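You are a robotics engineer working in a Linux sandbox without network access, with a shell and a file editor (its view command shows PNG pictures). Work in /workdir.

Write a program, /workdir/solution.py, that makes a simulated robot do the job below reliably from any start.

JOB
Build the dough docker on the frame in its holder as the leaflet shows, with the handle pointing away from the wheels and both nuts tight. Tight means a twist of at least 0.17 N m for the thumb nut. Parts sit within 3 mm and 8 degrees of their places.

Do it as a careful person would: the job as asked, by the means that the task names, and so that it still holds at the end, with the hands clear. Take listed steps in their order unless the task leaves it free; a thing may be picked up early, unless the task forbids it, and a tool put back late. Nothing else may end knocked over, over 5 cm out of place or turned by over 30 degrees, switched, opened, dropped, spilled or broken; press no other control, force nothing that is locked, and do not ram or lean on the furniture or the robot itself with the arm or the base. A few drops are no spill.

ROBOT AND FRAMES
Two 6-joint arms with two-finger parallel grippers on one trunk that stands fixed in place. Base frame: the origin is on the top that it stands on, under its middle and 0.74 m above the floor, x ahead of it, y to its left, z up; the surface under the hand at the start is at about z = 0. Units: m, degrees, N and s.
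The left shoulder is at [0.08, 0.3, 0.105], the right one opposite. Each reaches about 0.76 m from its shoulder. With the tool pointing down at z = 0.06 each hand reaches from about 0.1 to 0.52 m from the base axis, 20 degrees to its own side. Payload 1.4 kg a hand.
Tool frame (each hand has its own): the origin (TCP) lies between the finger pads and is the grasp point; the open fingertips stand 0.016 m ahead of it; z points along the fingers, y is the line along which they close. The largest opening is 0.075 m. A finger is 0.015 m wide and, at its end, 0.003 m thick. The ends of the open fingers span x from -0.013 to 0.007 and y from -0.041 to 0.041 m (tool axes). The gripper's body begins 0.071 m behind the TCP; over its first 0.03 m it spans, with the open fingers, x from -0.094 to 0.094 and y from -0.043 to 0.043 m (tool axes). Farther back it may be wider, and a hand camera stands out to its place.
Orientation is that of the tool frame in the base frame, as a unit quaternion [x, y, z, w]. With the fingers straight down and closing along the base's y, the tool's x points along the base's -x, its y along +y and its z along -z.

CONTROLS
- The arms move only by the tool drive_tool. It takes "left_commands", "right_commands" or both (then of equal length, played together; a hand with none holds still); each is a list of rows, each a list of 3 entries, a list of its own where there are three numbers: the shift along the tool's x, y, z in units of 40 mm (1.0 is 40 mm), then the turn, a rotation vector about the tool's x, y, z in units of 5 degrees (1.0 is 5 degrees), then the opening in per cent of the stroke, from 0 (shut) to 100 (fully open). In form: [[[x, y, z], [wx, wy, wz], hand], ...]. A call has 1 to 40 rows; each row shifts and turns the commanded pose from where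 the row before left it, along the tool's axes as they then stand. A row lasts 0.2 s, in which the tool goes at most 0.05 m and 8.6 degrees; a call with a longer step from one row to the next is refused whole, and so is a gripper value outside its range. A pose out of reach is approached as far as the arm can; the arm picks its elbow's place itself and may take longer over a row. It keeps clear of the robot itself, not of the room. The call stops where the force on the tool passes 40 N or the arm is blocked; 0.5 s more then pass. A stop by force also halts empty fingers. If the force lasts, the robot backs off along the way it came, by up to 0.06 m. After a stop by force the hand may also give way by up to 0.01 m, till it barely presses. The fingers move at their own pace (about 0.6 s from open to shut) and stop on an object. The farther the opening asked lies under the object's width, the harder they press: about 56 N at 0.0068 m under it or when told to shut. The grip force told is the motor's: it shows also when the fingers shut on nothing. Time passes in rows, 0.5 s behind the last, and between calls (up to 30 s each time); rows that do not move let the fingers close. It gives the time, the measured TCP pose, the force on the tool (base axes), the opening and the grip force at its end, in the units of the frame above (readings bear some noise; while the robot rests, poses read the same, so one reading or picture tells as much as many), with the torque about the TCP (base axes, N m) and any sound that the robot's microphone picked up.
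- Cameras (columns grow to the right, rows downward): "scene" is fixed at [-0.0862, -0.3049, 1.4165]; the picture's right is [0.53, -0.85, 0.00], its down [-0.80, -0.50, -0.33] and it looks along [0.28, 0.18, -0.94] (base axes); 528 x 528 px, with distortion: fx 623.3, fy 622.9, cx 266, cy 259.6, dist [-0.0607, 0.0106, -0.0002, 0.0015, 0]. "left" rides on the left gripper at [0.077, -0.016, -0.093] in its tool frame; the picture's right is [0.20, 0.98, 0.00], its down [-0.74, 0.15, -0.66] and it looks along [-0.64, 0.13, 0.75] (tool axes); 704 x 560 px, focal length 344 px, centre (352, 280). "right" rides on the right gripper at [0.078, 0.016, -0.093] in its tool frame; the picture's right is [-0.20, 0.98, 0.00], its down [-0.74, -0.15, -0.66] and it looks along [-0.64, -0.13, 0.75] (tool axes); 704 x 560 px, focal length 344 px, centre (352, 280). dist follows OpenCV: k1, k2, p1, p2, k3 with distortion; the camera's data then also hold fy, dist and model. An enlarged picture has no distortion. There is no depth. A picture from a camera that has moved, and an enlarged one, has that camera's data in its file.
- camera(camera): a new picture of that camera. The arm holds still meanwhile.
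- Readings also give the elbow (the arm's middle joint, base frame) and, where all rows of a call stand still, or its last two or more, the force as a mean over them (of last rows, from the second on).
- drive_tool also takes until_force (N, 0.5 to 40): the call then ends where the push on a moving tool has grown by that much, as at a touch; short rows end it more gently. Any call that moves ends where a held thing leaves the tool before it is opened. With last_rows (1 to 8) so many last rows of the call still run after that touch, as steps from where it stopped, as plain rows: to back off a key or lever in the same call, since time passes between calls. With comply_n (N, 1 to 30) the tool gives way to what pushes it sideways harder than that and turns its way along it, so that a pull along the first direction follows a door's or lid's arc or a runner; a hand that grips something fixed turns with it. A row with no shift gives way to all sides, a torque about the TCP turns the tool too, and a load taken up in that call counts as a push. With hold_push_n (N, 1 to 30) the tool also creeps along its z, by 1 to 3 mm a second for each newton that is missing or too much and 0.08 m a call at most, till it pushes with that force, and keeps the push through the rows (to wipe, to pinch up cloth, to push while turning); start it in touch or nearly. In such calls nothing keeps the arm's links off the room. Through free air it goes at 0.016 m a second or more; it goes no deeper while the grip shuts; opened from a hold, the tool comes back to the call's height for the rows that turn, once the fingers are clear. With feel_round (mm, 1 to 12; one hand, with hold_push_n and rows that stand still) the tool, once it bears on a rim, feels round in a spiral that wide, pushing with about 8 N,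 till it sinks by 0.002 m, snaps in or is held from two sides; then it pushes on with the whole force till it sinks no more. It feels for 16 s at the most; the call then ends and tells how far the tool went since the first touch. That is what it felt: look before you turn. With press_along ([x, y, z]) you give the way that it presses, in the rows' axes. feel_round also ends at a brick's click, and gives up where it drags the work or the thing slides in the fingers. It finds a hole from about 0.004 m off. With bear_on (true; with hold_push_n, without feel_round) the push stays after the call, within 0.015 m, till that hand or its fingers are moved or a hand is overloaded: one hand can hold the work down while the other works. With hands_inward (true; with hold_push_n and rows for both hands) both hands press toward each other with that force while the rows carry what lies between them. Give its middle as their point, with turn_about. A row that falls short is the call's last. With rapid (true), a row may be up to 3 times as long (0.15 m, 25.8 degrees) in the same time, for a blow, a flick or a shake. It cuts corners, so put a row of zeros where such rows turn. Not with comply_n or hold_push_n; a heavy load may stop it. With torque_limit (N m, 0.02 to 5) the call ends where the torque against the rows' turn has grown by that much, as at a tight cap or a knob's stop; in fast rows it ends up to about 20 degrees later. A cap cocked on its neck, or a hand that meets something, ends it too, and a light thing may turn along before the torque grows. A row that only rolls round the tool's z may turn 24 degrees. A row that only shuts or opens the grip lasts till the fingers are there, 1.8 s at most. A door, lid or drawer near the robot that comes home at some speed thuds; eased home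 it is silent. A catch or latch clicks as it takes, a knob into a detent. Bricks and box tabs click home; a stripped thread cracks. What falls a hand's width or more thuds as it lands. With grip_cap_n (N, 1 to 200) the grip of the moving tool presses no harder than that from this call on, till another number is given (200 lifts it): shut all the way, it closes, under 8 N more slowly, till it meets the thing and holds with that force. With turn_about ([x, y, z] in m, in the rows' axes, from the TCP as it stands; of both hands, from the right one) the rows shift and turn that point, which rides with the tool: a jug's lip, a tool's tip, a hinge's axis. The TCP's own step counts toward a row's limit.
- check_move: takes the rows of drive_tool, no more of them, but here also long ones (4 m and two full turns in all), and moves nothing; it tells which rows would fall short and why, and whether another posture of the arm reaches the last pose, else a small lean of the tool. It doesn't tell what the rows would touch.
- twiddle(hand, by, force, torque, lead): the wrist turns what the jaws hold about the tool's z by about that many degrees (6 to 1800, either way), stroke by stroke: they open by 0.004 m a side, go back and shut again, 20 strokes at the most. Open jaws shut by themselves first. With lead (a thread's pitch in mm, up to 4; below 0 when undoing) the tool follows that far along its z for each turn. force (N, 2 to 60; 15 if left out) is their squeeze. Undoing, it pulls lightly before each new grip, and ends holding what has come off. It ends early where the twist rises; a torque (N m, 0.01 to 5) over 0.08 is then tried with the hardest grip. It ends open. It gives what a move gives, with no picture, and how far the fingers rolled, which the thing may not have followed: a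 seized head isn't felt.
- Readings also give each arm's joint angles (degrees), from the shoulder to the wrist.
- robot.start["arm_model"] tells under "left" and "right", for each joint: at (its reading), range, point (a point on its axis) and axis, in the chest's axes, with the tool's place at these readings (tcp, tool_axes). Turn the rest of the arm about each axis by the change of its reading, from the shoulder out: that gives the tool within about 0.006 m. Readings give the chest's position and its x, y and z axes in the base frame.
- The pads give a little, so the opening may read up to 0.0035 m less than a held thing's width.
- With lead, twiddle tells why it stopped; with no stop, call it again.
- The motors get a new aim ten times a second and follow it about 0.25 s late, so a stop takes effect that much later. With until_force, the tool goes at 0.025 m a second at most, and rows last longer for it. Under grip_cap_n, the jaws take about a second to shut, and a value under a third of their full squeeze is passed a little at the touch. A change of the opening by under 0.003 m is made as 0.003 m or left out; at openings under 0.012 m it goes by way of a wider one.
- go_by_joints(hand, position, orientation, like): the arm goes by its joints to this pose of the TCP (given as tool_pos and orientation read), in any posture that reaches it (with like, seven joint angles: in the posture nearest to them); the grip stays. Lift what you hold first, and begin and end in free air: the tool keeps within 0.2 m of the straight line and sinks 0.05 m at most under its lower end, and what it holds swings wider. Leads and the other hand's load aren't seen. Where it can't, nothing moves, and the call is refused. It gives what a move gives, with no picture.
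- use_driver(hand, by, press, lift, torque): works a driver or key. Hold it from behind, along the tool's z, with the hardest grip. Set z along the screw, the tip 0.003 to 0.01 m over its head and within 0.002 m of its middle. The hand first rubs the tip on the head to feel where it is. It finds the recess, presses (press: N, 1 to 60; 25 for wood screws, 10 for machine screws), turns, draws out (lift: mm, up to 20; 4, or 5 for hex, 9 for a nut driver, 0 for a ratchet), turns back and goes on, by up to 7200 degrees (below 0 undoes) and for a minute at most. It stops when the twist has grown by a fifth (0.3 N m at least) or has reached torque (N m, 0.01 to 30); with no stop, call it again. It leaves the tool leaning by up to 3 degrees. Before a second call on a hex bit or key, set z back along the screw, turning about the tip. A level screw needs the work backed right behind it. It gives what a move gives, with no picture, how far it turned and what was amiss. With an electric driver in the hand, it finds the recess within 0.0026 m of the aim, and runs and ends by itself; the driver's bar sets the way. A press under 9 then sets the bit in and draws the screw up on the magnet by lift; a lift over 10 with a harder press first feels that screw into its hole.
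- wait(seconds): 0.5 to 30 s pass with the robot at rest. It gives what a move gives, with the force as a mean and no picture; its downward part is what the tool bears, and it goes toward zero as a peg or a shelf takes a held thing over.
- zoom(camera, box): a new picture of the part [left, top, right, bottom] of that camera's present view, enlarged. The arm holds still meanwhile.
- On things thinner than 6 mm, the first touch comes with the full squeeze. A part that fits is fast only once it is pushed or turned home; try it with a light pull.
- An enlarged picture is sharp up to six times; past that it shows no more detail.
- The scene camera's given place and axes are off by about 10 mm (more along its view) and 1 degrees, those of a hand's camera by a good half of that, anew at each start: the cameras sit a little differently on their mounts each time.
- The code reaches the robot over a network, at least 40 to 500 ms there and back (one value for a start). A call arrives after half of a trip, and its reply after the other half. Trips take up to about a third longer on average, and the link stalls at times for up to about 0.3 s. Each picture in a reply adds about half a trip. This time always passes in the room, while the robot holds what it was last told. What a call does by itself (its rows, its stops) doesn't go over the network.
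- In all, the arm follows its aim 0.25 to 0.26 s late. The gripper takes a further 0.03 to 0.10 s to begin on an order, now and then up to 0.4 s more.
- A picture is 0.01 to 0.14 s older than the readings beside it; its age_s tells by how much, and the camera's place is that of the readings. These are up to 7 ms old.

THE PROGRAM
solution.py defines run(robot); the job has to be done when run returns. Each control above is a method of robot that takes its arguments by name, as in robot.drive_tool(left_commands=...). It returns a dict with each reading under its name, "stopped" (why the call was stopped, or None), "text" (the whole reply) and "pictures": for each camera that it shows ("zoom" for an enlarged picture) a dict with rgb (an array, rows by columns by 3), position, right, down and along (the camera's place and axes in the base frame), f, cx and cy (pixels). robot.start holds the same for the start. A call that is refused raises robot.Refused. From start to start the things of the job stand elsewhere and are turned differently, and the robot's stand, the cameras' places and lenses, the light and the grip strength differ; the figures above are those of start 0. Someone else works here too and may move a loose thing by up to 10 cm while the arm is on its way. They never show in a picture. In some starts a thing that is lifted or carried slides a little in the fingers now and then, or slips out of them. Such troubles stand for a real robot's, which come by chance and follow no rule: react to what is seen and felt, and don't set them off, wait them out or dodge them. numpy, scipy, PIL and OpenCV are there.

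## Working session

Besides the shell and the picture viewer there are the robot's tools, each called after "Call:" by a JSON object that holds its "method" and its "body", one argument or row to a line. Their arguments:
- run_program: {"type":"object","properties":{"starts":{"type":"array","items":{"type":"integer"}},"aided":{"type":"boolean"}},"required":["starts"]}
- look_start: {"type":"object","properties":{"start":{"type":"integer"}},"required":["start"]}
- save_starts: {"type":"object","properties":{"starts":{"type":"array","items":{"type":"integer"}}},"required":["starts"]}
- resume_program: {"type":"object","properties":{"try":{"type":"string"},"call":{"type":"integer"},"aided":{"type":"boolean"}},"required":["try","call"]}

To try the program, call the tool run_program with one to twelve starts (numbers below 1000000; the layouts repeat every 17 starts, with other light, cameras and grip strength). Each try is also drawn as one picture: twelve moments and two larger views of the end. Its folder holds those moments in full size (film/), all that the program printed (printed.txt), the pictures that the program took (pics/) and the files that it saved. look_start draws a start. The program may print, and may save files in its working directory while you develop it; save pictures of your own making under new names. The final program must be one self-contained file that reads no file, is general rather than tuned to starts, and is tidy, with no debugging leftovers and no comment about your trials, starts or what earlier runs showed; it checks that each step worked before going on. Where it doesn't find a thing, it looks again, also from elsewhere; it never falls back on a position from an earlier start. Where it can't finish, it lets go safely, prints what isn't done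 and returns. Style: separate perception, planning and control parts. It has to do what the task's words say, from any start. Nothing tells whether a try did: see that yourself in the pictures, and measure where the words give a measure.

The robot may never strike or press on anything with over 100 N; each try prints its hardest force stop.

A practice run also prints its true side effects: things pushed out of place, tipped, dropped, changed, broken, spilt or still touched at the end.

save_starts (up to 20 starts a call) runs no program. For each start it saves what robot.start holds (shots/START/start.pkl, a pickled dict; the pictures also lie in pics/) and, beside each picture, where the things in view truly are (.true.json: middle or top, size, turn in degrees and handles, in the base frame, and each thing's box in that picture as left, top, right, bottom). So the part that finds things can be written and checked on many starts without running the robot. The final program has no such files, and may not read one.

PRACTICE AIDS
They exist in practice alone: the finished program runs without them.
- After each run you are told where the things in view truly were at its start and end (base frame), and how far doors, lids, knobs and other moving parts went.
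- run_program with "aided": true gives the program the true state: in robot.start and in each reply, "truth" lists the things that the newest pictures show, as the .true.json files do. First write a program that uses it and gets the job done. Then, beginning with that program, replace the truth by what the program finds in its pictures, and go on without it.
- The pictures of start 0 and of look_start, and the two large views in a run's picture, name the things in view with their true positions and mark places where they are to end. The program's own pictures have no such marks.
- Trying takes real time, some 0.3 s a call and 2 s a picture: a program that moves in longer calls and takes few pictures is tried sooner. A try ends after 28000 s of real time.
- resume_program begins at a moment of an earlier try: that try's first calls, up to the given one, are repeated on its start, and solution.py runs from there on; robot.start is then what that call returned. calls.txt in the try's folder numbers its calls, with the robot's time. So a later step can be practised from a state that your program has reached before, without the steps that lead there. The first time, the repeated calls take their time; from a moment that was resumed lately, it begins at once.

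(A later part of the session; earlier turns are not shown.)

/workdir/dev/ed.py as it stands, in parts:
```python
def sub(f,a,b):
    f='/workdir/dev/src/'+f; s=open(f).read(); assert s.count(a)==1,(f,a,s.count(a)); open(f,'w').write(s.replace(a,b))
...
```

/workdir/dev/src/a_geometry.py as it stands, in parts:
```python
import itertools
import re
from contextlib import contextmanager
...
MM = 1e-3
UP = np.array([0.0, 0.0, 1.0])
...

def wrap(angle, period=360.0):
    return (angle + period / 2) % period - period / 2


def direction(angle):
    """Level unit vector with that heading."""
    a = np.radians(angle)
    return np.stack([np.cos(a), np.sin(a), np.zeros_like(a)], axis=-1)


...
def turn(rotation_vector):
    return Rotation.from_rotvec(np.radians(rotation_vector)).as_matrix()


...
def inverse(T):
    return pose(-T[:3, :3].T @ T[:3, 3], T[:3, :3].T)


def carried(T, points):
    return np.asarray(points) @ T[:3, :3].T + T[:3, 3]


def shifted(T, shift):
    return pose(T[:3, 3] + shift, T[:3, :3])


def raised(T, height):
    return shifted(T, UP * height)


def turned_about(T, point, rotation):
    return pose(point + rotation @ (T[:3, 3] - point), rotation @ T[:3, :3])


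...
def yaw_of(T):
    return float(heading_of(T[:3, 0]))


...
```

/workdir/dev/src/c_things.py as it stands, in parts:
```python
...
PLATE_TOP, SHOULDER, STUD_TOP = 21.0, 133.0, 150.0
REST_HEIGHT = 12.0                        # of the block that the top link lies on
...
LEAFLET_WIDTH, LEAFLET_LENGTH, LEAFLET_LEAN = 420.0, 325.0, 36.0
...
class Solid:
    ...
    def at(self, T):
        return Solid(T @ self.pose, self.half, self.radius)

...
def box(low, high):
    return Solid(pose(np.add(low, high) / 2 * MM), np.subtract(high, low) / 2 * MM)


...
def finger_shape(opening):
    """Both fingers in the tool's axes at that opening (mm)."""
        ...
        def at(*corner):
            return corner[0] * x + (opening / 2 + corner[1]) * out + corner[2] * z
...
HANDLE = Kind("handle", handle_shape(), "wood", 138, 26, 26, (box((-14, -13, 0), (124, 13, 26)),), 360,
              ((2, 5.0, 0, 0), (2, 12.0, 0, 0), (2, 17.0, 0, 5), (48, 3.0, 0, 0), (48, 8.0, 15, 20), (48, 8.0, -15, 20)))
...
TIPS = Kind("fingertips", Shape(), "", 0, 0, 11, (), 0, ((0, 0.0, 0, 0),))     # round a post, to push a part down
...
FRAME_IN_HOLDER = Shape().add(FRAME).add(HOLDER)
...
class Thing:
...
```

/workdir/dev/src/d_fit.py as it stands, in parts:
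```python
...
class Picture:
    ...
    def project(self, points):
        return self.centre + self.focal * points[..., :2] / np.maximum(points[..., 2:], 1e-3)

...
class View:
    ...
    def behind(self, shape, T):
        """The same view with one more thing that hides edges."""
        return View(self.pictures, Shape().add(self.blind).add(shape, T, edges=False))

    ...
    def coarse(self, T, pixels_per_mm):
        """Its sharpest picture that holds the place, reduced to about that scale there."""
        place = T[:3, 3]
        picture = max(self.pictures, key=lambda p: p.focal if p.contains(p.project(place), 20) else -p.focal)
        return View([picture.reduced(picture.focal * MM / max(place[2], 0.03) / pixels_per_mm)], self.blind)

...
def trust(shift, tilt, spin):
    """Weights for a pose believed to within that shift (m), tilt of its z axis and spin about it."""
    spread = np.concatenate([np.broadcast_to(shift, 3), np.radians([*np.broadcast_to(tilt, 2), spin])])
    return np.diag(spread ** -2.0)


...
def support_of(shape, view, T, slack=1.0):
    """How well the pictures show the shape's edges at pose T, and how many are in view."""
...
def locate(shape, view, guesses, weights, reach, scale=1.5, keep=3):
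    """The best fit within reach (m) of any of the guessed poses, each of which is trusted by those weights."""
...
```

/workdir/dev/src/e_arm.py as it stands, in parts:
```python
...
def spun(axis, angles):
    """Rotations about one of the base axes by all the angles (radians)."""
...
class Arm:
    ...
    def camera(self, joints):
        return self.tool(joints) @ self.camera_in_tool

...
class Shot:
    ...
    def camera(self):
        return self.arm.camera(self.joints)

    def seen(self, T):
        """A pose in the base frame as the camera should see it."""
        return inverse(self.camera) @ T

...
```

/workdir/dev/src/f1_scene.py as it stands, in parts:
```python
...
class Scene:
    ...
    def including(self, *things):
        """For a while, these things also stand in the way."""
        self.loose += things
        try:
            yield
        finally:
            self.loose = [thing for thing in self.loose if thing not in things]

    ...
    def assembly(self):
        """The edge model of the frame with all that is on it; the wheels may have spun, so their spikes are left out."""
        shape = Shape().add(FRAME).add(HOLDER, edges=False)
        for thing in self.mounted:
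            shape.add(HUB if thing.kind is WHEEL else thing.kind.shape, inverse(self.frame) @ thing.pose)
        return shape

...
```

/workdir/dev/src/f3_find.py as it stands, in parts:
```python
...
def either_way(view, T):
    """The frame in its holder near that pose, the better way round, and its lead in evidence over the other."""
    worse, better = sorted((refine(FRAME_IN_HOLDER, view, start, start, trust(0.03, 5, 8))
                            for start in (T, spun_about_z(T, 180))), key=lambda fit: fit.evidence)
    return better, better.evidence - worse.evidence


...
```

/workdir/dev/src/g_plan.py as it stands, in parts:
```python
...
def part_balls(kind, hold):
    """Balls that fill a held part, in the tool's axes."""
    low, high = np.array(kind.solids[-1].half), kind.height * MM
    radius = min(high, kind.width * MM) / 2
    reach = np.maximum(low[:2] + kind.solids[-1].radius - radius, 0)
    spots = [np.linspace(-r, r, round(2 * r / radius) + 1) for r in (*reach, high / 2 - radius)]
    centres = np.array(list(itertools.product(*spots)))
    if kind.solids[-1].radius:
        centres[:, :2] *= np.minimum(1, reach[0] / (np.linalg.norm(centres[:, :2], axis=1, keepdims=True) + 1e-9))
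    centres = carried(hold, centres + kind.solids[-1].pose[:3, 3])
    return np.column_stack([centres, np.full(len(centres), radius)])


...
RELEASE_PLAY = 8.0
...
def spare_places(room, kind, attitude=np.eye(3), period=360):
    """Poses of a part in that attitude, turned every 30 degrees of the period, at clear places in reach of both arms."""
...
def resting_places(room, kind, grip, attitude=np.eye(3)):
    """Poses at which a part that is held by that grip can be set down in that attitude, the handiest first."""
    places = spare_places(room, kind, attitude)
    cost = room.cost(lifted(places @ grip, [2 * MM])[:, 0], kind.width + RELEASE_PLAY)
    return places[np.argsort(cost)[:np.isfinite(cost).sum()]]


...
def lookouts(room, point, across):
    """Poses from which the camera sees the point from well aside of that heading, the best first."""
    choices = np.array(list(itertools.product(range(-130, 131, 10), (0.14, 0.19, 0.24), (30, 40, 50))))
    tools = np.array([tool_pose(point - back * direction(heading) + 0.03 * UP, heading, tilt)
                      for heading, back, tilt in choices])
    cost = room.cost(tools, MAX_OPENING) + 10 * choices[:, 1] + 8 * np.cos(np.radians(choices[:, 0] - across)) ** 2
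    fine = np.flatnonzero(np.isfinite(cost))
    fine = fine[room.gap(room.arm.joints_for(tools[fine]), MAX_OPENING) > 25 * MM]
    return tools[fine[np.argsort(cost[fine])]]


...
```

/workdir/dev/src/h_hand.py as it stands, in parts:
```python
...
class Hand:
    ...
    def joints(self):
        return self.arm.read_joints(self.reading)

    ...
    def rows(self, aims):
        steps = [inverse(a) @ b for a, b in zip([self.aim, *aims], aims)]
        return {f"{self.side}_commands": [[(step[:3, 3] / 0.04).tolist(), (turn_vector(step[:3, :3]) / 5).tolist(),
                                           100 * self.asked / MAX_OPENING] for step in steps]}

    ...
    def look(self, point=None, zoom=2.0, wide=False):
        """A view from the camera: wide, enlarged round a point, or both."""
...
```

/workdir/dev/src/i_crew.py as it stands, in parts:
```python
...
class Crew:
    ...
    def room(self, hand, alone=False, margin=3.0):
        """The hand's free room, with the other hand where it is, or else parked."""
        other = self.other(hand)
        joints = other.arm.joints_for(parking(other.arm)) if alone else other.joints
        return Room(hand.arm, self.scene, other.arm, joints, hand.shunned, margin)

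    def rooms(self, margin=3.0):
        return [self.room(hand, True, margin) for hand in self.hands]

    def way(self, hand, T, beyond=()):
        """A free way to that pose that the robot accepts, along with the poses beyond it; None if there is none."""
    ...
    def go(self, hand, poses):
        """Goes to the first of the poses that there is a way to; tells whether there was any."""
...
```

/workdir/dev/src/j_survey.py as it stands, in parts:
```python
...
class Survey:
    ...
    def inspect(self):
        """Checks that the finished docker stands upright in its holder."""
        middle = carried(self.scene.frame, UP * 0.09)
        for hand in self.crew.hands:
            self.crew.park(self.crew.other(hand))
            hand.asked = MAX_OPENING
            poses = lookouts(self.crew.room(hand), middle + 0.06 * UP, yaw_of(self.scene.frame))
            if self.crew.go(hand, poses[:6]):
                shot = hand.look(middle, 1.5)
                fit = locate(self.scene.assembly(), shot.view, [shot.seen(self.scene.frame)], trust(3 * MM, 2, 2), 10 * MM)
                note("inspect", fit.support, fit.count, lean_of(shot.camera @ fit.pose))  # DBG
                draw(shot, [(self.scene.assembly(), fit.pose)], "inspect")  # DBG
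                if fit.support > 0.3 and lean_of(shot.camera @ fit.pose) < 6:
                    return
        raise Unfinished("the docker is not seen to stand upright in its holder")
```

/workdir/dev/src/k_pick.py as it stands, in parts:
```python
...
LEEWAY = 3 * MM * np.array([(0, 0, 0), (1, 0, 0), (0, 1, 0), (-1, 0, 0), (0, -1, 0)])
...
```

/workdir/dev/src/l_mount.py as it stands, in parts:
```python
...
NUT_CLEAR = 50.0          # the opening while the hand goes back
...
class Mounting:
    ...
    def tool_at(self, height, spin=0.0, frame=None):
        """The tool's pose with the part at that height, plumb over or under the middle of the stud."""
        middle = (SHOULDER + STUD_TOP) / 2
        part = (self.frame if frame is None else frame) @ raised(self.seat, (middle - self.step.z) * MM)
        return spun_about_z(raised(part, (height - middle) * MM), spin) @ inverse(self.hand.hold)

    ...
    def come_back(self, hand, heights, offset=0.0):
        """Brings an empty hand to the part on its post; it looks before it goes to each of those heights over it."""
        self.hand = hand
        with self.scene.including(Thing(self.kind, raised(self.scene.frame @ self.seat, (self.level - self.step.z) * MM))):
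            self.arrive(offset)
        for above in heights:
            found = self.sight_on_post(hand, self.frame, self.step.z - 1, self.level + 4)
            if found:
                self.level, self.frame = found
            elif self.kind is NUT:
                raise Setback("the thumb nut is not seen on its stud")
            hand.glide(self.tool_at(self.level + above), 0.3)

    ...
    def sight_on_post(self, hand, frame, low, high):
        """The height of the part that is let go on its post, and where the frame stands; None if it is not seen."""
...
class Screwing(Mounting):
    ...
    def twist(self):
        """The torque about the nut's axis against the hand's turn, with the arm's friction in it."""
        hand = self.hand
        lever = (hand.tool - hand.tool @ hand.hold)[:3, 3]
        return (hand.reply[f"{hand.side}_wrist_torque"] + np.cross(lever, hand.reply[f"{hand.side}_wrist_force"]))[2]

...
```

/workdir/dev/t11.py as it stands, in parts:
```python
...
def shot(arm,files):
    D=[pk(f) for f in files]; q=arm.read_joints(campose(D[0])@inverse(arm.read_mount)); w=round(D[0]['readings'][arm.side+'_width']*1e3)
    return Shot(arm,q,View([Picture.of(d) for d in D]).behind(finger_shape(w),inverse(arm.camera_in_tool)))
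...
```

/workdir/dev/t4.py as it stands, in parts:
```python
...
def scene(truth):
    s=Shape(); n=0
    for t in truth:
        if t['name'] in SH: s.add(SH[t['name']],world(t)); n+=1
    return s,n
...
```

```bash
cd /workdir/dev; export OMP_NUM_THREADS=1; grep -n "" src/*.py | grep -v "# DBG" | awk -F: '{l=$0; sub(/^[^:]*:[^:]*:/,"",l); if (length(l)>120) print $1":"$2":"l}' | sed 's/^src\///' | cut -c1-175
```

```text
c_things.py:152:              ((2, 5.0, 0, 0), (2, 12.0, 0, 0), (2, 17.0, 0, 5), (48, 3.0, 0, 0), (48, 8.0, 15, 20), (48, 8.0, -15, 20)))
e_arm.py:134:        """Degrees left to the nearest joint limit, or steps of 3 mm to the arm's full stretch; negative out of reach."""
e_arm.py:174:    starts.sort(key=lambda T: -sum(support_of(finger_shape(opening), view, T, 2.0)[0] for opening, view in coarse.items()))
f1_scene.py:39:        """The edge model of the frame with all that is on it; the wheels may have spun, so their spikes are left out."""
f1_scene.py:57:            depth, height = LEAFLET_LENGTH * np.sin(np.radians(LEAFLET_LEAN)), LEAFLET_LENGTH * np.cos(np.radians(LEAFLET_LEAN))
f1_scene.py:58:            corners = [(x, side * (LEAFLET_WIDTH / 2 + 8), z) for side in (-1, 1) for x, z in ((-12, 0), (depth, 0), (depth - 12, height))]
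f1_scene.py:82:        solids = [box((-65, -40, 0), (65, 40, PLATE_TOP)).at(self.holder), box((-86, -12, 0), (86, 12, 7)).at(self.holder)]
f1_scene.py:86:            solids += [box((-29, -17, 0), (29, 17, REST_HEIGHT)).at(self.rest), box((-50, -12, 0), (50, 12, 6)).at(self.rest)]
f2_sight.py:16:    fit = locate(kind.shape, shot.view, guesses, trust(5 * MM, 1 + 4 * up[:2], 1 + 4 * up[2]), reach, keep=3 * len(slides))
f2_sight.py:90:    stand = locate(assembly, shot.view.behind(shape, seen @ raised(seat, max(low, 0))), [seen], trust(2 * MM, 1, 1), 6 * MM)
f3_find.py:22:        colours = cv2.remap(cv2.GaussianBlur(picture.rgb, (0, 0), 1.2), pixels.astype(np.float32), None, cv2.INTER_LINEAR)
f3_find.py:122:        fit, _ = either_way(view, locate(FRAME_IN_HOLDER, view, guesses, trust(0.03, 5, 8), 0.04, scale=0.4, keep=5).pose)
f3_find.py:134:        guesses = [shot.seen(turned_about(holder, pivot, turn([x, y, 0]))) for x in range(-6, 7, 3) for y in range(-6, 7, 3)]
f3_find.py:152:        light = np.log(cv2.morphologyEx(picture.rgb[..., 1], cv2.MORPH_CLOSE, np.ones((5, 5), np.uint8)) + np.float32(10))
f3_find.py:168:    places = np.array(list(itertools.product(np.arange(0.3, 0.8, 0.025), np.arange(-0.45, 0.46, 0.03), range(-72, 73, 8))))
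f3_find.py:174:        places = np.unique((best[:, None] + step * np.array(list(itertools.product((-1, 0, 1), repeat=3)))).reshape(-1, 3), axis=0)
g_plan.py:138:                   + np.maximum(1 - fingers / 8, 0) ** 2 * 6 + (joints[good, 4] / 60) ** 2 + (joints[good, 5] / 110) ** 2)
g_plan.py:316:    """Poses of a part in that attitude, turned every 30 degrees of the period, at clear places in reach of both arms."""
g_plan.py:344:        puts = spare_places(room, kind, turn(sense * np.array([66, 0, 0] if kind is HANDLE else [0, 85, 0])))[:, None] @ poses
g_plan.py:367:    stops = [Thing(step.kind, T) for T in spare_places(rooms[0], step.kind, period=step.kind.spin if step.kind.spin > 90 else 1)]
g_plan.py:383:    """A loose part that the steps before its own would make much harder to take, with its step; None if there is none."""
h_hand.py:149:        """Goes to the goal, and tries anew till that point of the tool is within the tolerance (twice that in height)."""
h_hand.py:176:            middle = np.clip(lens.project(carried(inverse(self.arm.camera(self.joints)), point)), half, lens.size - half)
j_survey.py:95:        """New views of the table, each time of where, by those odds, something that the maps miss is likeliest to be."""
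j_survey.py:126:                fit = locate(self.scene.assembly(), shot.view, [shot.seen(self.scene.frame)], trust(3 * MM, 2, 2), 10 * MM)
k_pick.py:75:                way = self.crew.way(hand, shifted(transfer.pick, out), [shifted(transfer.pick, shift) for shift in LEEWAY])
k_pick.py:108:                if np.isinf(self.crew.room(hand, margin=0.5).cost(raised(thing.pose @ grasp, MM)[None], hand.asked, thing)[0]):
k_pick.py:142:        places = [*resting_places(room, kind, grip)[:15], *resting_places(room, kind, grip, (self.picked @ hand.hold)[:3, :3])[:15]]
l_mount.py:104:        hand.hold, hand.asked = inverse(raised(tips @ grip, -3 * MM)) @ self.scene.frame @ self.seat, TIPS.width + RELEASE_PLAY
l_mount.py:120:        with self.scene.including(Thing(self.kind, raised(self.scene.frame @ self.seat, (self.level - self.step.z) * MM))):
l_mount.py:168:            for aside_of in (self.crew.other(hand), hand):      # the part hides the frame, so the watcher takes two views
l_mount.py:258:        poses = lookouts(self.crew.room(self.hand), carried(self.scene.frame @ self.seat, 0.04 * UP), yaw_of(self.scene.frame))
l_mount.py:259:        found = self.crew.go(self.hand, poses[:6]) and self.sight_on_post(self.hand, self.scene.frame, self.step.z - 1, high + 1)
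l_mount.py:288:        cost = np.max([room.cost(np.array([self.tool_at(height, -angle, self.scene.frame) for angle in angles]), NUT_CLEAR)
```

```bash
cd /workdir/dev; export OMP_NUM_THREADS=1; cat > e8.py <<'EOF'
from ed import *
def S(f,*pairs):
    for a,b in pairs: sub(f,a,b)
S('c_things.py',('(2, 17.0, 0, 5), (48, 3.0, 0, 0), (48, 8.0, 15, 20)','(2, 17.0, 0, 5),\n               (48, 3.0, 0, 0), (48, 8.0, 15, 20)'))
S('e_arm.py',("Degrees left to the nearest joint limit, or steps of 3 mm to the arm's full stretch; negative out of reach.","Degrees left to the nearest joint limit, or steps of 3 mm to full stretch; negative out of reach."),
 ("    starts.sort(key=lambda T: -sum(support_of(finger_shape(opening), view, T, 2.0)[0] for opening, view in coarse.items()))","    starts.sort(key=lambda T: -sum(support_of(finger_shape(opening), coarse[opening], T, 2.0)[0] for opening in views))"))
S('f1_scene.py',("The edge model of the frame with all that is on it; the wheels may have spun, so their spikes are left out.","The edge model of the frame with all that is on it, less the spikes, for the wheels may have spun."),
 ("""            depth, height = LEAFLET_LENGTH * np.sin(np.radians(LEAFLET_LEAN)), LEAFLET_LENGTH * np.cos(np.radians(LEAFLET_LEAN))
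            corners = [(x, side * (LEAFLET_WIDTH / 2 + 8), z) for side in (-1, 1) for x, z in ((-12, 0), (depth, 0), (depth - 12, height))]
""","""            height, depth, _ = LEAFLET_LENGTH * direction(LEAFLET_LEAN)
            corners = [(x, side * (LEAFLET_WIDTH / 2 + 8), z) for side in (-1, 1)
                       for x, z in ((-12, 0), (depth, 0), (depth - 12, height))]
"""),
 ("        solids = [box((-65, -40, 0), (65, 40, PLATE_TOP)).at(self.holder), box((-86, -12, 0), (86, 12, 7)).at(self.holder)]","        solids = [box((-x, -y, 0), (x, y, z)).at(self.holder) for x, y, z in ((65, 40, PLATE_TOP), (86, 12, 7))]"),
 ("            solids += [box((-29, -17, 0), (29, 17, REST_HEIGHT)).at(self.rest), box((-50, -12, 0), (50, 12, 6)).at(self.rest)]","            solids += [box((-x, -y, 0), (x, y, z)).at(self.rest) for x, y, z in ((29, 17, REST_HEIGHT), (50, 12, 6))]"))
S('f2_sight.py',("    fit = locate(kind.shape, shot.view, guesses, trust(5 * MM, 1 + 4 * up[:2], 1 + 4 * up[2]), reach, keep=3 * len(slides))","    weights = trust(5 * MM, 1 + 4 * up[:2], 1 + 4 * up[2])\n    fit = locate(kind.shape, shot.view, guesses, weights, reach, keep=3 * len(slides))"),
 ("    stand = locate(assembly, shot.view.behind(shape, seen @ raised(seat, max(low, 0))), [seen], trust(2 * MM, 1, 1), 6 * MM)","    view = shot.view.behind(shape, seen @ raised(seat, max(low, 0)))\n    stand = locate(assembly, view, [seen], trust(2 * MM, 1, 1), 6 * MM)"))
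S('f3_find.py',("        colours = cv2.remap(cv2.GaussianBlur(picture.rgb, (0, 0), 1.2), pixels.astype(np.float32), None, cv2.INTER_LINEAR)","        smooth = cv2.GaussianBlur(picture.rgb, (0, 0), 1.2)\n        colours = cv2.remap(smooth, pixels.astype(np.float32), None, cv2.INTER_LINEAR)"),
 ("        fit, _ = either_way(view, locate(FRAME_IN_HOLDER, view, guesses, trust(0.03, 5, 8), 0.04, scale=0.4, keep=5).pose)","        rough = locate(FRAME_IN_HOLDER, view, guesses, trust(0.03, 5, 8), 0.04, scale=0.4, keep=5)\n        fit, _ = either_way(view, rough.pose)"),
 ("        guesses = [shot.seen(turned_about(holder, pivot, turn([x, y, 0]))) for x in range(-6, 7, 3) for y in range(-6, 7, 3)]","        guesses = [shot.seen(turned_about(holder, pivot, turn([x, y, 0])))\n                   for x, y in itertools.product(range(-6, 7, 3), repeat=2)]"),
 ("        light = np.log(cv2.morphologyEx(picture.rgb[..., 1], cv2.MORPH_CLOSE, np.ones((5, 5), np.uint8)) + np.float32(10))","        paper = cv2.morphologyEx(picture.rgb[..., 1], cv2.MORPH_CLOSE, np.ones((5, 5), np.uint8))\n        light = np.log(paper + np.float32(10))"),
 ("""    places = np.array(list(itertools.product(np.arange(0.3, 0.8, 0.025), np.arange(-0.45, 0.46, 0.03), range(-72, 73, 8))))
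    step = np.array([0.025, 0.03, 8])
""","""    places = grid(np.arange(0.3, 0.8, 0.025), np.arange(-0.45, 0.46, 0.03), range(-72, 73, 8))
    step, around = np.array([0.025, 0.03, 8]), grid(*[(-1, 0, 1)] * 3)
"""),
 ("np.unique((best[:, None] + step * np.array(list(itertools.product((-1, 0, 1), repeat=3)))).reshape(-1, 3), axis=0)","np.unique((best[:, None] + step * around).reshape(-1, 3), axis=0)"))
S('a_geometry.py',('''def wrap(angle''','''def grid(*axes):
    """All combinations of one value from each axis, as rows."""
    return np.array(list(itertools.product(*axes)))


def wrap(angle'''),
 ('import itertools\n','''"""Builds the dough docker on the frame in its holder, as the leaflet shows.

Perception fits edge models of the things to the hand cameras' pictures. Planning picks hands, grips and free ways.
Control surveys the table, fetches each part, lines it up with its post by sight, checks that it sits, and tightens
the nuts to a measured twist.
"""
import itertools
'''))
S('g_plan.py',("                   + np.maximum(1 - fingers / 8, 0) ** 2 * 6 + (joints[good, 4] / 60) ** 2 + (joints[good, 5] / 110) ** 2)","                   + np.maximum(1 - fingers / 8, 0) ** 2 * 6 + np.sum((joints[good, 4:6] / (60, 110)) ** 2, axis=1))"),
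 ("Poses of a part in that attitude, turned every 30 degrees of the period, at clear places in reach of both arms.","Poses of a part in that attitude, turned every 30 degrees of the period, at clear places that both arms reach."),
 ("        puts = spare_places(room, kind, turn(sense * np.array([66, 0, 0] if kind is HANDLE else [0, 85, 0])))[:, None] @ poses","        attitude = turn(sense * np.array([66, 0, 0] if kind is HANDLE else [0, 85, 0]))\n        puts = spare_places(room, kind, attitude)[:, None] @ poses"),
 ("    stops = [Thing(step.kind, T) for T in spare_places(rooms[0], step.kind, period=step.kind.spin if step.kind.spin > 90 else 1)]","    period = step.kind.spin if step.kind.spin > 90 else 1\n    stops = [Thing(step.kind, T) for T in spare_places(rooms[0], step.kind, period=period)]"),
 ("A loose part that the steps before its own would make much harder to take, with its step; None if there is none.","A loose part that the steps before its own would make much harder to take, with its step; else None."),
 ("np.array(list(itertools.product(*spots)))","grid(*spots)"),
 ("np.array(list(itertools.product(range(-130, 131, 10), (0.14, 0.19, 0.24), (30, 40, 50))))","grid(range(-130, 131, 10), (0.14, 0.19, 0.24), (30, 40, 50))"))
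S('h_hand.py',("Goes to the goal, and tries anew till that point of the tool is within the tolerance (twice that in height).","Goes to the goal, anew till that point of the tool is within the tolerance (twice that in height)."),
 ("            middle = np.clip(lens.project(carried(inverse(self.arm.camera(self.joints)), point)), half, lens.size - half)","            pixel = lens.project(carried(inverse(self.arm.camera(self.joints)), point))\n            middle = np.clip(pixel, half, lens.size - half)"))
S('j_survey.py',("New views of the table, each time of where, by those odds, something that the maps miss is likeliest to be.","New views of the table, each of where, by those odds, a thing that the maps miss is likeliest to be."),
 ("                shot = hand.look(middle, 1.5)\n                fit = locate(self.scene.assembly(), shot.view,","                shot, docker = hand.look(middle, 1.5), self.scene.assembly()\n                fit = locate(docker, shot.view,"))
S('k_pick.py',("                way = self.crew.way(hand, shifted(transfer.pick, out), [shifted(transfer.pick, shift) for shift in LEEWAY])","                nearby = [shifted(transfer.pick, shift) for shift in LEEWAY]\n                way = self.crew.way(hand, shifted(transfer.pick, out), nearby)"),
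 ("                if np.isinf(self.crew.room(hand, margin=0.5).cost(raised(thing.pose @ grasp, MM)[None], hand.asked, thing)[0]):","                room = self.crew.room(hand, margin=0.5)\n                if np.isinf(room.cost(raised(thing.pose @ grasp, MM)[None], hand.asked, thing)[0]):"),
 ("        places = [*resting_places(room, kind, grip)[:15], *resting_places(room, kind, grip, (self.picked @ hand.hold)[:3, :3])[:15]]","        as_it_lay = (self.picked @ hand.hold)[:3, :3]\n        places = [*resting_places(room, kind, grip)[:15], *resting_places(room, kind, grip, as_it_lay)[:15]]"))
S('l_mount.py',("        hand.hold, hand.asked = inverse(raised(tips @ grip, -3 * MM)) @ self.scene.frame @ self.seat, TIPS.width + RELEASE_PLAY","        hand.hold = inverse(raised(tips @ grip, -3 * MM)) @ self.scene.frame @ self.seat\n        hand.asked = TIPS.width + RELEASE_PLAY"),
 ("        self.hand = hand\n        with self.scene.including(Thing(self.kind, raised(self.scene.frame @ self.seat, (self.level - self.step.z) * MM))):","        self.hand, place = hand, raised(self.scene.frame @ self.seat, (self.level - self.step.z) * MM)\n        with self.scene.including(Thing(self.kind, place)):"),
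 ("# the part hides the frame, so the watcher takes two views","# two views make up for the hand's own"),
 ("""        poses = lookouts(self.crew.room(self.hand), carried(self.scene.frame @ self.seat, 0.04 * UP), yaw_of(self.scene.frame))
        found = self.crew.go(self.hand, poses[:6]) and self.sight_on_post(self.hand, self.scene.frame, self.step.z - 1, high + 1)
""","""        hand, frame = self.hand, self.scene.frame
        poses = lookouts(self.crew.room(hand), carried(frame @ self.seat, 0.04 * UP), yaw_of(frame))
        found = self.crew.go(hand, poses[:6]) and self.sight_on_post(hand, frame, self.step.z - 1, high + 1)
"""),
 ("""        cost = np.max([room.cost(np.array([self.tool_at(height, -angle, self.scene.frame) for angle in angles]), NUT_CLEAR)
                       for height in (self.step.z, STUD_TOP)], axis=0)
""","""        poses = [[self.tool_at(height, -angle, self.scene.frame) for angle in angles]
                 for height in (self.step.z, STUD_TOP)]
        cost = room.cost(np.array(poses), NUT_CLEAR).max(0)
"""))
EOF
python3 e8.py; grep -n "np.array(list(itertools.product" src/*.py | cut -c1-150; python3 build.py final; python3 lint.py; timeout 500 python3 t51.py 2 11 2>&1 | tail -4 | cut -c1-200; python3 t54.py ../runs/028_start144;  python3 build.py dev
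```

```text
src/a_geometry.py:34:    return np.array(list(itertools.product(*axes)))
src/a_geometry.py:124:    return np.array(list(itertools.product(*zip(low, high))), float)
2641 lines
longest line 120
2 park [30, 30] moves 17 28s aside@0 thumb nut [ 0.43 -0.18] c10; ring l c26 m3 hop slant
11 park [30, 30] moves 17 31s 
028_start144 0.51/271 0.81/126* 0.70/499* 0.62/334* 0.63/300* 0.13/642 0.23/455
2761 lines
```

Call:
{"method": "run_program", "body": {
  "starts": [157,163,164,166,167,168,169,176,177,178],
  "aided": true
}}

```text
start 157: the program ran to its end; ended at 1224 s after 777 calls; force stops 0; side effects: none; picture: runs/034_start157/film.png
truly, at the start (base frame, m): docker wheel middle [0.415, 0.285, 0.007], turned 94.0 degrees; spacer ring middle [0.31, 0.013, 0.005], turned -45.0 degrees; docker wheel middle [0.337, 0.115, 0.007], turned 60.0 degrees; spacer ring middle [0.359, -0.044, 0.005], turned 52.0 degrees; docker wheel middle [0.434, 0.374, 0.007], turned -154.0 degrees; docker wheel middle [0.509, 0.154, 0.007], turned -4.0 degrees; spacer ring middle [0.34, 0.352, 0.005], turned 138.0 degrees; docker wheel middle [0.616, 0.253, 0.007], turned 8.0 degrees; long sleeve middle [0.403, -0.183, 0.021], turned 74.0 degrees; long sleeve middle [0.414, -0.389, 0.021], turned 77.0 degrees; docker handle middle [0.415, -0.283, 0.013], turned 74.0 degrees; top link middle [0.345, -0.22, 0.016], turned -90.0 degrees; thumb nut middle [0.349, -0.102, 0.009], turned -136.0 degrees; thumb nut middle [0.478, -0.27, 0.009], turned 3.0 degrees; docker frame middle [0.45, -0.01, 0.081], turned -90.0 degrees; leaflet middle [0.663, -0.14, 0.133], turned -96.0 degrees
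truly, at the end (base frame, m): docker wheel middle [0.45, 0.016, 0.123], turned 67.0 degrees; spacer ring middle [0.45, 0.016, 0.064], turned -36.0 degrees; docker wheel middle [0.45, 0.016, 0.099], turned 37.0 degrees; spacer ring middle [0.45, 0.015, 0.04], turned 61.0 degrees; docker wheel middle [0.45, 0.016, 0.076], turned 139.0 degrees; spacer ring middle [0.45, 0.016, 0.087], turned 67.0 degrees; docker wheel middle [0.451, 0.016, 0.052], turned -41.0 degrees; spacer ring middle [0.45, 0.016, 0.111], turned 97.0 degrees; docker wheel middle [0.451, 0.015, 0.028], turned -40.0 degrees; long sleeve middle [0.45, -0.036, 0.042], turned 103.0 degrees; long sleeve middle [0.45, -0.036, 0.111], turned 126.0 degrees; docker handle middle [0.448, -0.092, 0.077], turned -91.0 degrees; top link middle [0.45, -0.01, 0.137], turned -91.0 degrees; thumb nut middle [0.45, 0.016, 0.149], turned -108.0 degrees; thumb nut middle [0.45, -0.036, 0.149], turned 26.0 degrees
The dough docker is built, and both nuts are tight.

start 163: the program ran to its end; ended at 1318 s after 790 calls; force stops 0; side effects: none; picture: runs/034_start163/film.png
truly, at the start (base frame, m): docker wheel middle [0.377, 0.097, 0.007], turned 146.0 degrees; spacer ring middle [0.292, 0.058, 0.005], turned 99.0 degrees; docker wheel middle [0.655, 0.279, 0.007], turned 44.0 degrees; spacer ring middle [0.294, -0.052, 0.005], turned 93.0 degrees; docker wheel middle [0.363, 0.224, 0.007], turned 121.0 degrees; spacer ring middle [0.509, 0.193, 0.005], turned 108.0 degrees; docker wheel middle [0.398, 0.359, 0.007], turned -85.0 degrees; spacer ring middle [0.536, 0.114, 0.005], turned 111.0 degrees; docker wheel middle [0.269, 0.464, 0.007], turned -135.0 degrees; long sleeve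 middle [0.285, -0.132, 0.021], turned 138.0 degrees; long sleeve middle [0.492, -0.247, 0.021], turned -169.0 degrees; docker handle middle [0.478, -0.406, 0.013], turned 42.0 degrees; top link middle [0.345, -0.22, 0.016], turned -90.0 degrees; thumb nut middle [0.52, -0.125, 0.009], turned -92.0 degrees; thumb nut middle [0.537, -0.305, 0.009], turned -23.0 degrees; docker frame middle [0.45, -0.01, 0.081], turned -90.0 degrees
truly, at the end (base frame, m): docker wheel middle [0.45, 0.016, 0.028], turned 150.0 degrees; spacer ring middle [0.45, 0.016, 0.111], turned 104.0 degrees; docker wheel middle [0.45, 0.016, 0.123], turned 0.0 degrees; spacer ring middle [0.45, 0.016, 0.087], turned 136.0 degrees; docker wheel middle [0.45, 0.016, 0.099], turned 102.0 degrees; spacer ring middle [0.45, 0.016, 0.064], turned 85.0 degrees; docker wheel middle [0.45, 0.016, 0.076], turned -140.0 degrees; spacer ring middle [0.45, 0.016, 0.04], turned 101.0 degrees; docker wheel middle [0.45, 0.016, 0.052], turned 150.0 degrees; long sleeve middle [0.449, -0.036, 0.042], turned 149.0 degrees; long sleeve middle [0.45, -0.036, 0.111], turned -149.0 degrees; docker handle middle [0.449, -0.092, 0.077], turned -91.0 degrees; top link middle [0.45, -0.01, 0.137], turned -91.0 degrees; thumb nut middle [0.45, -0.036, 0.149], turned -156.0 degrees; thumb nut middle [0.45, 0.016, 0.149], turned 25.0 degrees
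wheel on the round post, 72 mm up: the wheel is not where it was seen
The dough docker is built, and both nuts are tight.

start 164: the program ran to its end; ended at 1246 s after 789 calls; force stops 0; side effects: none; picture: runs/034_start164/film.png
truly, at the start (base frame, m): docker wheel middle [0.446, 0.248, 0.007], turned -86.0 degrees; spacer ring middle [0.456, -0.193, 0.005], turned 97.0 degrees; docker wheel middle [0.271, 0.233, 0.007], turned 141.0 degrees; spacer ring middle [0.419, 0.113, 0.005], turned 143.0 degrees; docker wheel middle [0.125, 0.072, 0.007], turned 54.0 degrees; spacer ring middle [0.322, -0.007, 0.005], turned -146.0 degrees; docker wheel middle [0.339, 0.162, 0.007], turned -95.0 degrees; spacer ring middle [0.229, 0.148, 0.005], turned -43.0 degrees; docker wheel middle [0.239, -0.06, 0.007], turned -112.0 degrees; long sleeve middle [0.711, -0.201, 0.021], turned -121.0 degrees; long sleeve middle [0.458, -0.295, 0.021], turned -173.0 degrees; docker handle middle [0.368, -0.101, 0.013], turned 109.0 degrees; top link middle [0.541, -0.265, 0.016], turned -45.0 degrees; thumb nut middle [0.632, -0.239, 0.009], turned 42.0 degrees; thumb nut middle [0.675, -0.426, 0.009], turned 45.0 degrees; docker frame middle [0.467, -0.042, 0.081], turned -45.0 degrees
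truly, at the end (base frame, m): docker wheel middle [0.448, -0.023, 0.052], turned -108.0 degrees; spacer ring middle [0.448, -0.023, 0.087], turned 113.0 degrees; docker wheel middle [0.448, -0.024, 0.123], turned 75.0 degrees; spacer ring middle [0.448, -0.023, 0.064], turned 128.0 degrees; docker wheel middle [0.448, -0.023, 0.076], turned -1.0 degrees; spacer ring middle [0.448, -0.024, 0.111], turned -129.0 degrees; docker wheel middle [0.448, -0.023, 0.028], turned -108.0 degrees; spacer ring middle [0.448, -0.023, 0.04], turned -78.0 degrees; docker wheel middle [0.448, -0.024, 0.099], turned -145.0 degrees; long sleeve middle [0.484, -0.061, 0.111], turned -108.0 degrees; long sleeve middle [0.485, -0.061, 0.042], turned -107.0 degrees; docker handle middle [0.524, -0.101, 0.077], turned -46.0 degrees; top link middle [0.467, -0.043, 0.137], turned 134.0 degrees; thumb nut middle [0.448, -0.024, 0.149], turned 78.0 degrees; thumb nut middle [0.485, -0.061, 0.149], turned 99.0 degrees
wheel on the round post, 0 mm up: the wheel is not where it was seen
The dough docker is built, and both nuts are tight.

start 166: the program ran to its end; ended at 1576 s after 850 calls; force stops 0; side effects: none; picture: runs/034_start166/film.png
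truly, at the start (base frame, m): docker wheel middle [0.234, 0.101, 0.007], turned -137.0 degrees; spacer ring middle [0.504, 0.031, 0.005], turned 84.0 degrees; docker wheel middle [0.412, -0.243, 0.007], turned 112.0 degrees; spacer ring middle [0.368, 0.199, 0.005], turned -166.0 degrees; docker wheel middle [0.13, 0.039, 0.007], turned -46.0 degrees; spacer ring middle [0.132, 0.164, 0.005], turned -54.0 degrees; docker wheel middle [0.331, -0.155, 0.007], turned -152.0 degrees; spacer ring middle [0.2, 0.202, 0.005], turned -117.0 degrees; docker wheel middle [0.419, 0.12, 0.007], turned -62.0 degrees; long sleeve middle [0.353, 0.015, 0.021], turned -25.0 degrees; long sleeve middle [0.382, -0.111, 0.021], turned 4.0 degrees; docker handle middle [0.669, -0.461, 0.013], turned -69.0 degrees; top link middle [0.534, -0.264, 0.016], turned -41.0 degrees; thumb nut middle [0.391, -0.32, 0.009], turned -55.0 degrees; thumb nut middle [0.564, -0.156, 0.009], turned -68.0 degrees; docker frame middle [0.467, -0.042, 0.081], turned -45.0 degrees
truly, at the end (base frame, m): docker wheel middle [0.449, -0.024, 0.076], turned 179.0 degrees; spacer ring middle [0.449, -0.024, 0.04], turned 79.0 degrees; docker wheel middle [0.449, -0.024, 0.099], turned 145.0 degrees; spacer ring middle [0.449, -0.024, 0.064], turned 169.0 degrees; docker wheel middle [0.449, -0.024, 0.123], turned -9.0 degrees; spacer ring middle [0.449, -0.024, 0.111], turned -49.0 degrees; docker wheel middle [0.449, -0.023, 0.028], turned -145.0 degrees; spacer ring middle [0.449, -0.024, 0.087], turned -72.0 degrees; docker wheel middle [0.449, -0.024, 0.052], turned -71.0 degrees; long sleeve middle [0.485, -0.061, 0.042], turned -10.0 degrees; long sleeve middle [0.485, -0.06, 0.111], turned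 7.0 degrees; docker handle middle [0.524, -0.101, 0.077], turned -46.0 degrees; top link middle [0.467, -0.043, 0.137], turned 134.0 degrees; thumb nut middle [0.448, -0.024, 0.149], turned -2.0 degrees; thumb nut middle [0.485, -0.061, 0.149], turned -44.0 degrees
The dough docker is built, and both nuts are tight.

start 167: the program ran to its end; ended at 1098 s after 693 calls; force stops 0; side effects: none; picture: runs/034_start167/film.png
truly, at the start (base frame, m): docker wheel middle [0.479, -0.063, 0.007], turned -31.0 degrees; spacer ring middle [0.29, -0.096, 0.005], turned -83.0 degrees; docker wheel middle [0.555, 0.268, 0.007], turned 65.0 degrees; spacer ring middle [0.467, 0.174, 0.005], turned 158.0 degrees; docker wheel middle [0.22, 0.158, 0.007], turned 110.0 degrees; spacer ring middle [0.447, 0.096, 0.005], turned 27.0 degrees; docker wheel middle [0.387, 0.249, 0.007], turned -157.0 degrees; spacer ring middle [0.313, 0.116, 0.005], turned 140.0 degrees; docker wheel middle [0.355, 0.435, 0.007], turned 16.0 degrees; long sleeve middle [0.208, -0.333, 0.021], turned 113.0 degrees; long sleeve middle [0.273, -0.039, 0.021], turned 82.0 degrees; docker handle middle [0.394, -0.324, 0.013], turned -134.0 degrees; top link middle [0.298, -0.278, 0.016], turned -97.0 degrees; thumb nut middle [0.267, -0.505, 0.009], turned -23.0 degrees; docker frame middle [0.4, -0.06, 0.081], turned -90.0 degrees; leaflet middle [0.64, -0.023, 0.133], turned -91.0 degrees
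truly, at the end (base frame, m): docker wheel middle [0.4, -0.034, 0.123], turned -102.0 degrees; spacer ring middle [0.4, -0.034, 0.064], turned -73.0 degrees; docker wheel middle [0.4, -0.034, 0.028], turned 31.0 degrees; spacer ring middle [0.4, -0.034, 0.087], turned 136.0 degrees; docker wheel middle [0.4, -0.034, 0.099], turned 76.0 degrees; spacer ring middle [0.401, -0.034, 0.04], turned 16.0 degrees; docker wheel middle [0.4, -0.034, 0.052], turned 176.0 degrees; spacer ring middle [0.4, -0.034, 0.111], turned 119.0 degrees; docker wheel middle [0.4, -0.034, 0.076], turned -41.0 degrees; long sleeve middle [0.4, -0.086, 0.111], turned -176.0 degrees; long sleeve middle [0.4, -0.087, 0.042], turned 91.0 degrees; docker handle middle [0.399, -0.142, 0.077], turned -91.0 degrees; top link middle [0.4, -0.06, 0.137], turned -91.0 degrees; thumb nut middle [0.4, -0.034, 0.149], turned 92.0 degrees; thumb nut middle [0.4, -0.086, 0.149], turned 72.0 degrees; feed bridge middle [0.18, 0.82, 0.045], turned -93.0 degrees
The dough docker is built, and both nuts are tight.

start 168: the program ran to its end; ended at 1271 s after 774 calls; force stops 0; side effects: none; picture: runs/034_start168/film.png
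truly, at the start (base frame, m): docker wheel middle [0.513, 0.299, 0.007], turned -109.0 degrees; spacer ring middle [0.411, -0.09, 0.005], turned -76.0 degrees; docker wheel middle [0.17, 0.218, 0.007], turned 180.0 degrees; spacer ring middle [0.521, 0.233, 0.005], turned 122.0 degrees; docker wheel middle [0.23, 0.121, 0.007], turned 172.0 degrees; spacer ring middle [0.47, 0.218, 0.005], turned 34.0 degrees; docker wheel middle [0.351, 0.034, 0.007], turned 3.0 degrees; spacer ring middle [0.175, 0.398, 0.005], turned -102.0 degrees; docker wheel middle [0.327, 0.569, 0.007], turned -78.0 degrees; long sleeve middle [0.424, -0.225, 0.021], turned -98.0 degrees; long sleeve middle [0.18, -0.139, 0.021], turned -26.0 degrees; docker handle middle [0.5, -0.095, 0.013], turned 132.0 degrees; top link middle [0.345, -0.12, 0.016], turned -90.0 degrees; thumb nut middle [0.269, -0.175, 0.009], turned -146.0 degrees; docker frame middle [0.45, 0.09, 0.081], turned -90.0 degrees; leaflet middle [0.676, 0.114, 0.133], turned -91.0 degrees
truly, at the end (base frame, m): docker wheel middle [0.45, 0.116, 0.028], turned -129.0 degrees; spacer ring middle [0.45, 0.116, 0.087], turned -56.0 degrees; docker wheel middle [0.45, 0.116, 0.123], turned 162.0 degrees; spacer ring middle [0.45, 0.116, 0.064], turned 102.0 degrees; docker wheel middle [0.451, 0.116, 0.076], turned -164.0 degrees; spacer ring middle [0.451, 0.116, 0.04], turned 24.0 degrees; docker wheel middle [0.451, 0.116, 0.052], turned 16.0 degrees; spacer ring middle [0.45, 0.116, 0.111], turned 170.0 degrees; docker wheel middle [0.45, 0.116, 0.099], turned -164.0 degrees; long sleeve middle [0.45, 0.064, 0.042], turned -68.0 degrees; long sleeve middle [0.45, 0.064, 0.111], turned 52.0 degrees; docker handle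 middle [0.449, 0.008, 0.077], turned -91.0 degrees; top link middle [0.45, 0.09, 0.137], turned -91.0 degrees; thumb nut middle [0.45, 0.064, 0.149], turned 13.0 degrees; thumb nut middle [0.45, 0.116, 0.149], turned -86.0 degrees
The dough docker is built, and both nuts are tight.

start 169: the program ran to its end; ended at 1236 s after 790 calls; force stops 0; side effects: none; picture: runs/034_start169/film.png
truly, at the start (base frame, m): docker wheel middle [0.411, 0.103, 0.007], turned -111.0 degrees; spacer ring middle [0.37, 0.463, 0.005], turned 73.0 degrees; docker wheel middle [0.291, -0.011, 0.007], turned 101.0 degrees; spacer ring middle [0.452, 0.198, 0.005], turned -149.0 degrees; docker wheel middle [0.315, 0.322, 0.007], turned 75.0 degrees; spacer ring middle [0.341, -0.093, 0.005], turned 142.0 degrees; docker wheel middle [0.355, 0.201, 0.007], turned 126.0 degrees; spacer ring middle [0.157, 0.141, 0.005], turned -34.0 degrees; docker wheel middle [0.583, 0.374, 0.007], turned 102.0 degrees; long sleeve middle [0.417, -0.183, 0.021], turned 177.0 degrees; long sleeve middle [0.408, -0.128, 0.021], turned 20.0 degrees; docker handle middle [0.528, -0.033, 0.013], turned 88.0 degrees; top link middle [0.347, -0.213, 0.016], turned -86.0 degrees; thumb nut middle [0.198, -0.335, 0.009], turned 140.0 degrees; thumb nut middle [0.353, -0.356, 0.009], turned 162.0 degrees; docker frame middle [0.45, -0.01, 0.081], turned -90.0 degrees
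truly, at the end (base frame, m): docker wheel middle [0.45, 0.016, 0.099], turned -113.0 degrees; spacer ring middle [0.45, 0.016, 0.04], turned 3.0 degrees; docker wheel middle [0.45, 0.016, 0.076], turned 103.0 degrees; spacer ring middle [0.45, 0.016, 0.087], turned -179.0 degrees; docker wheel middle [0.45, 0.016, 0.052], turned 32.0 degrees; spacer ring middle [0.45, 0.016, 0.064], turned 151.0 degrees; docker wheel middle [0.45, 0.017, 0.028], turned 104.0 degrees; spacer ring middle [0.45, 0.016, 0.111], turned 25.0 degrees; docker wheel middle [0.45, 0.016, 0.123], turned 65.0 degrees; long sleeve middle [0.45, -0.036, 0.042], turned -164.0 degrees; long sleeve middle [0.449, -0.035, 0.111], turned 50.0 degrees; docker handle middle [0.448, -0.092, 0.077], turned -91.0 degrees; top link middle [0.45, -0.01, 0.137], turned -91.0 degrees; thumb nut middle [0.45, -0.036, 0.149], turned -118.0 degrees; thumb nut middle [0.45, 0.016, 0.149], turned -123.0 degrees
The dough docker is built, and both nuts are tight.

start 176: the program ran to its end; ended at 1284 s after 769 calls; force stops 0; side effects: none; picture: runs/034_start176/film.png
truly, at the start (base frame, m): docker wheel middle [0.29, 0.108, 0.007], turned -140.0 degrees; spacer ring middle [0.281, -0.056, 0.005], turned 148.0 degrees; docker wheel middle [0.432, 0.445, 0.007], turned 169.0 degrees; spacer ring middle [0.514, 0.227, 0.005], turned 137.0 degrees; docker wheel middle [0.512, 0.136, 0.007], turned 16.0 degrees; spacer ring middle [0.436, 0.189, 0.005], turned 52.0 degrees; docker wheel middle [0.256, 0.214, 0.007], turned 80.0 degrees; spacer ring middle [0.523, 0.44, 0.005], turned -64.0 degrees; docker wheel middle [0.559, 0.322, 0.007], turned -31.0 degrees; long sleeve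 middle [0.422, -0.149, 0.021], turned -111.0 degrees; docker handle middle [0.494, -0.29, 0.013], turned 174.0 degrees; top link middle [0.346, -0.212, 0.016], turned -87.0 degrees; thumb nut middle [0.383, -0.314, 0.009], turned 23.0 degrees; thumb nut middle [0.321, 0.004, 0.009], turned -167.0 degrees; docker frame middle [0.45, -0.01, 0.081], turned -90.0 degrees; leaflet middle [0.69, -0.022, 0.133], turned -91.0 degrees
truly, at the end (base frame, m): docker wheel middle [0.45, 0.017, 0.099], turned -145.0 degrees; spacer ring middle [0.45, 0.017, 0.064], turned 169.0 degrees; docker wheel middle [0.45, 0.017, 0.076], turned 106.0 degrees; spacer ring middle [0.45, 0.016, 0.04], turned 116.0 degrees; docker wheel middle [0.45, 0.017, 0.028], turned 6.0 degrees; spacer ring middle [0.45, 0.017, 0.111], turned 35.0 degrees; docker wheel middle [0.45, 0.017, 0.123], turned 46.0 degrees; spacer ring middle [0.45, 0.017, 0.087], turned -104.0 degrees; docker wheel middle [0.45, 0.017, 0.052], turned -76.0 degrees; long sleeve middle [0.45, -0.035, 0.111], turned -91.0 degrees; long sleeve middle [0.45, -0.036, 0.042], turned 78.0 degrees; docker handle middle [0.449, -0.092, 0.077], turned -91.0 degrees; top link middle [0.45, -0.01, 0.137], turned -91.0 degrees; thumb nut middle [0.45, -0.036, 0.149], turned 68.0 degrees; thumb nut middle [0.45, 0.016, 0.149], turned -137.0 degrees; feed bridge middle [0.23, 0.87, 0.045], turned -93.0 degrees
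The dough docker is built, and both nuts are tight.

start 177: the program ran to its end; ended at 1363 s after 789 calls; force stops 0; side effects: none; picture: runs/034_start177/film.png
truly, at the start (base frame, m): docker wheel middle [0.326, -0.026, 0.007], turned -68.0 degrees; spacer ring middle [0.455, 0.113, 0.005], turned -121.0 degrees; docker wheel middle [0.303, 0.062, 0.007], turned 95.0 degrees; spacer ring middle [0.402, -0.166, 0.005], turned 108.0 degrees; docker wheel middle [0.696, 0.224, 0.007], turned 121.0 degrees; spacer ring middle [0.365, 0.243, 0.005], turned -80.0 degrees; docker wheel middle [0.478, 0.248, 0.007], turned -1.0 degrees; spacer ring middle [0.177, 0.115, 0.005], turned 168.0 degrees; docker wheel middle [0.443, 0.425, 0.007], turned 18.0 degrees; long sleeve middle [0.532, -0.004, 0.021], turned 61.0 degrees; long sleeve middle [0.362, -0.546, 0.021], turned 24.0 degrees; docker handle middle [0.2, -0.032, 0.013], turned 27.0 degrees; top link middle [0.345, -0.27, 0.016], turned -90.0 degrees; thumb nut middle [0.529, -0.282, 0.009], turned -69.0 degrees; thumb nut middle [0.266, -0.255, 0.009], turned 20.0 degrees; docker frame middle [0.45, -0.06, 0.081], turned -90.0 degrees
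truly, at the end (base frame, m): docker wheel middle [0.45, -0.034, 0.076], turned -86.0 degrees; spacer ring middle [0.45, -0.034, 0.064], turned -142.0 degrees; docker wheel middle [0.45, -0.034, 0.099], turned 67.0 degrees; spacer ring middle [0.451, -0.034, 0.04], turned 118.0 degrees; docker wheel middle [0.45, -0.034, 0.123], turned 105.0 degrees; spacer ring middle [0.45, -0.034, 0.111], turned -109.0 degrees; docker wheel middle [0.45, -0.034, 0.028], turned -41.0 degrees; spacer ring middle [0.45, -0.034, 0.087], turned 119.0 degrees; docker wheel middle [0.45, -0.034, 0.052], turned -40.0 degrees; long sleeve middle [0.45, -0.085, 0.111], turned 99.0 degrees; long sleeve middle [0.45, -0.086, 0.042], turned 103.0 degrees; docker handle middle [0.449, -0.142, 0.077], turned -91.0 degrees; top link middle [0.45, -0.06, 0.137], turned -91.0 degrees; thumb nut middle [0.45, -0.034, 0.149], turned -4.0 degrees; thumb nut middle [0.45, -0.086, 0.149], turned 85.0 degrees
The dough docker is built, and both nuts are tight.

start 178: the program ran to its end; ended at 1207 s after 756 calls; force stops 0; side effects: none; picture: runs/034_start178/film.png
truly, at the start (base frame, m): docker wheel middle [0.263, 0.271, 0.007], turned 133.0 degrees; spacer ring middle [0.464, -0.12, 0.005], turned -1.0 degrees; spacer ring middle [0.488, 0.136, 0.005], turned 131.0 degrees; docker wheel middle [0.321, 0.464, 0.007], turned -82.0 degrees; spacer ring middle [0.481, 0.272, 0.005], turned 62.0 degrees; docker wheel middle [0.4, 0.117, 0.007], turned -123.0 degrees; spacer ring middle [0.479, 0.194, 0.005], turned -137.0 degrees; docker wheel middle [0.299, 0.069, 0.007], turned -123.0 degrees; long sleeve middle [0.293, -0.124, 0.021], turned 105.0 degrees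; long sleeve middle [0.518, -0.33, 0.021], turned 99.0 degrees; docker handle middle [0.425, -0.462, 0.013], turned -98.0 degrees; top link middle [0.348, -0.215, 0.016], turned -83.0 degrees; thumb nut middle [0.36, -0.329, 0.009], turned -121.0 degrees; docker frame middle [0.45, -0.01, 0.081], turned -90.0 degrees; leaflet middle [0.657, -0.054, 0.133], turned -94.0 degrees
truly, at the end (base frame, m): docker wheel middle [0.45, 0.016, 0.123], turned 71.0 degrees; spacer ring middle [0.45, 0.016, 0.111], turned -31.0 degrees; docker wheel middle [0.45, 0.016, 0.076], turned -113.0 degrees; spacer ring middle [0.45, 0.016, 0.04], turned 110.0 degrees; docker wheel middle [0.45, 0.016, 0.052], turned -148.0 degrees; spacer ring middle [0.45, 0.016, 0.064], turned 21.0 degrees; docker wheel middle [0.45, 0.016, 0.099], turned -148.0 degrees; spacer ring middle [0.45, 0.016, 0.087], turned -158.0 degrees; docker wheel middle [0.451, 0.016, 0.028], turned -113.0 degrees; long sleeve middle [0.449, -0.035, 0.111], turned 105.0 degrees; long sleeve middle [0.45, -0.036, 0.042], turned 138.0 degrees; docker handle middle [0.448, -0.092, 0.077], turned -92.0 degrees; top link middle [0.45, -0.01, 0.137], turned -90.0 degrees; thumb nut middle [0.45, 0.016, 0.149], turned -88.0 degrees; thumb nut middle [0.45, -0.036, 0.149], turned -67.0 degrees
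The dough docker is built, and both nuts are tight.
```

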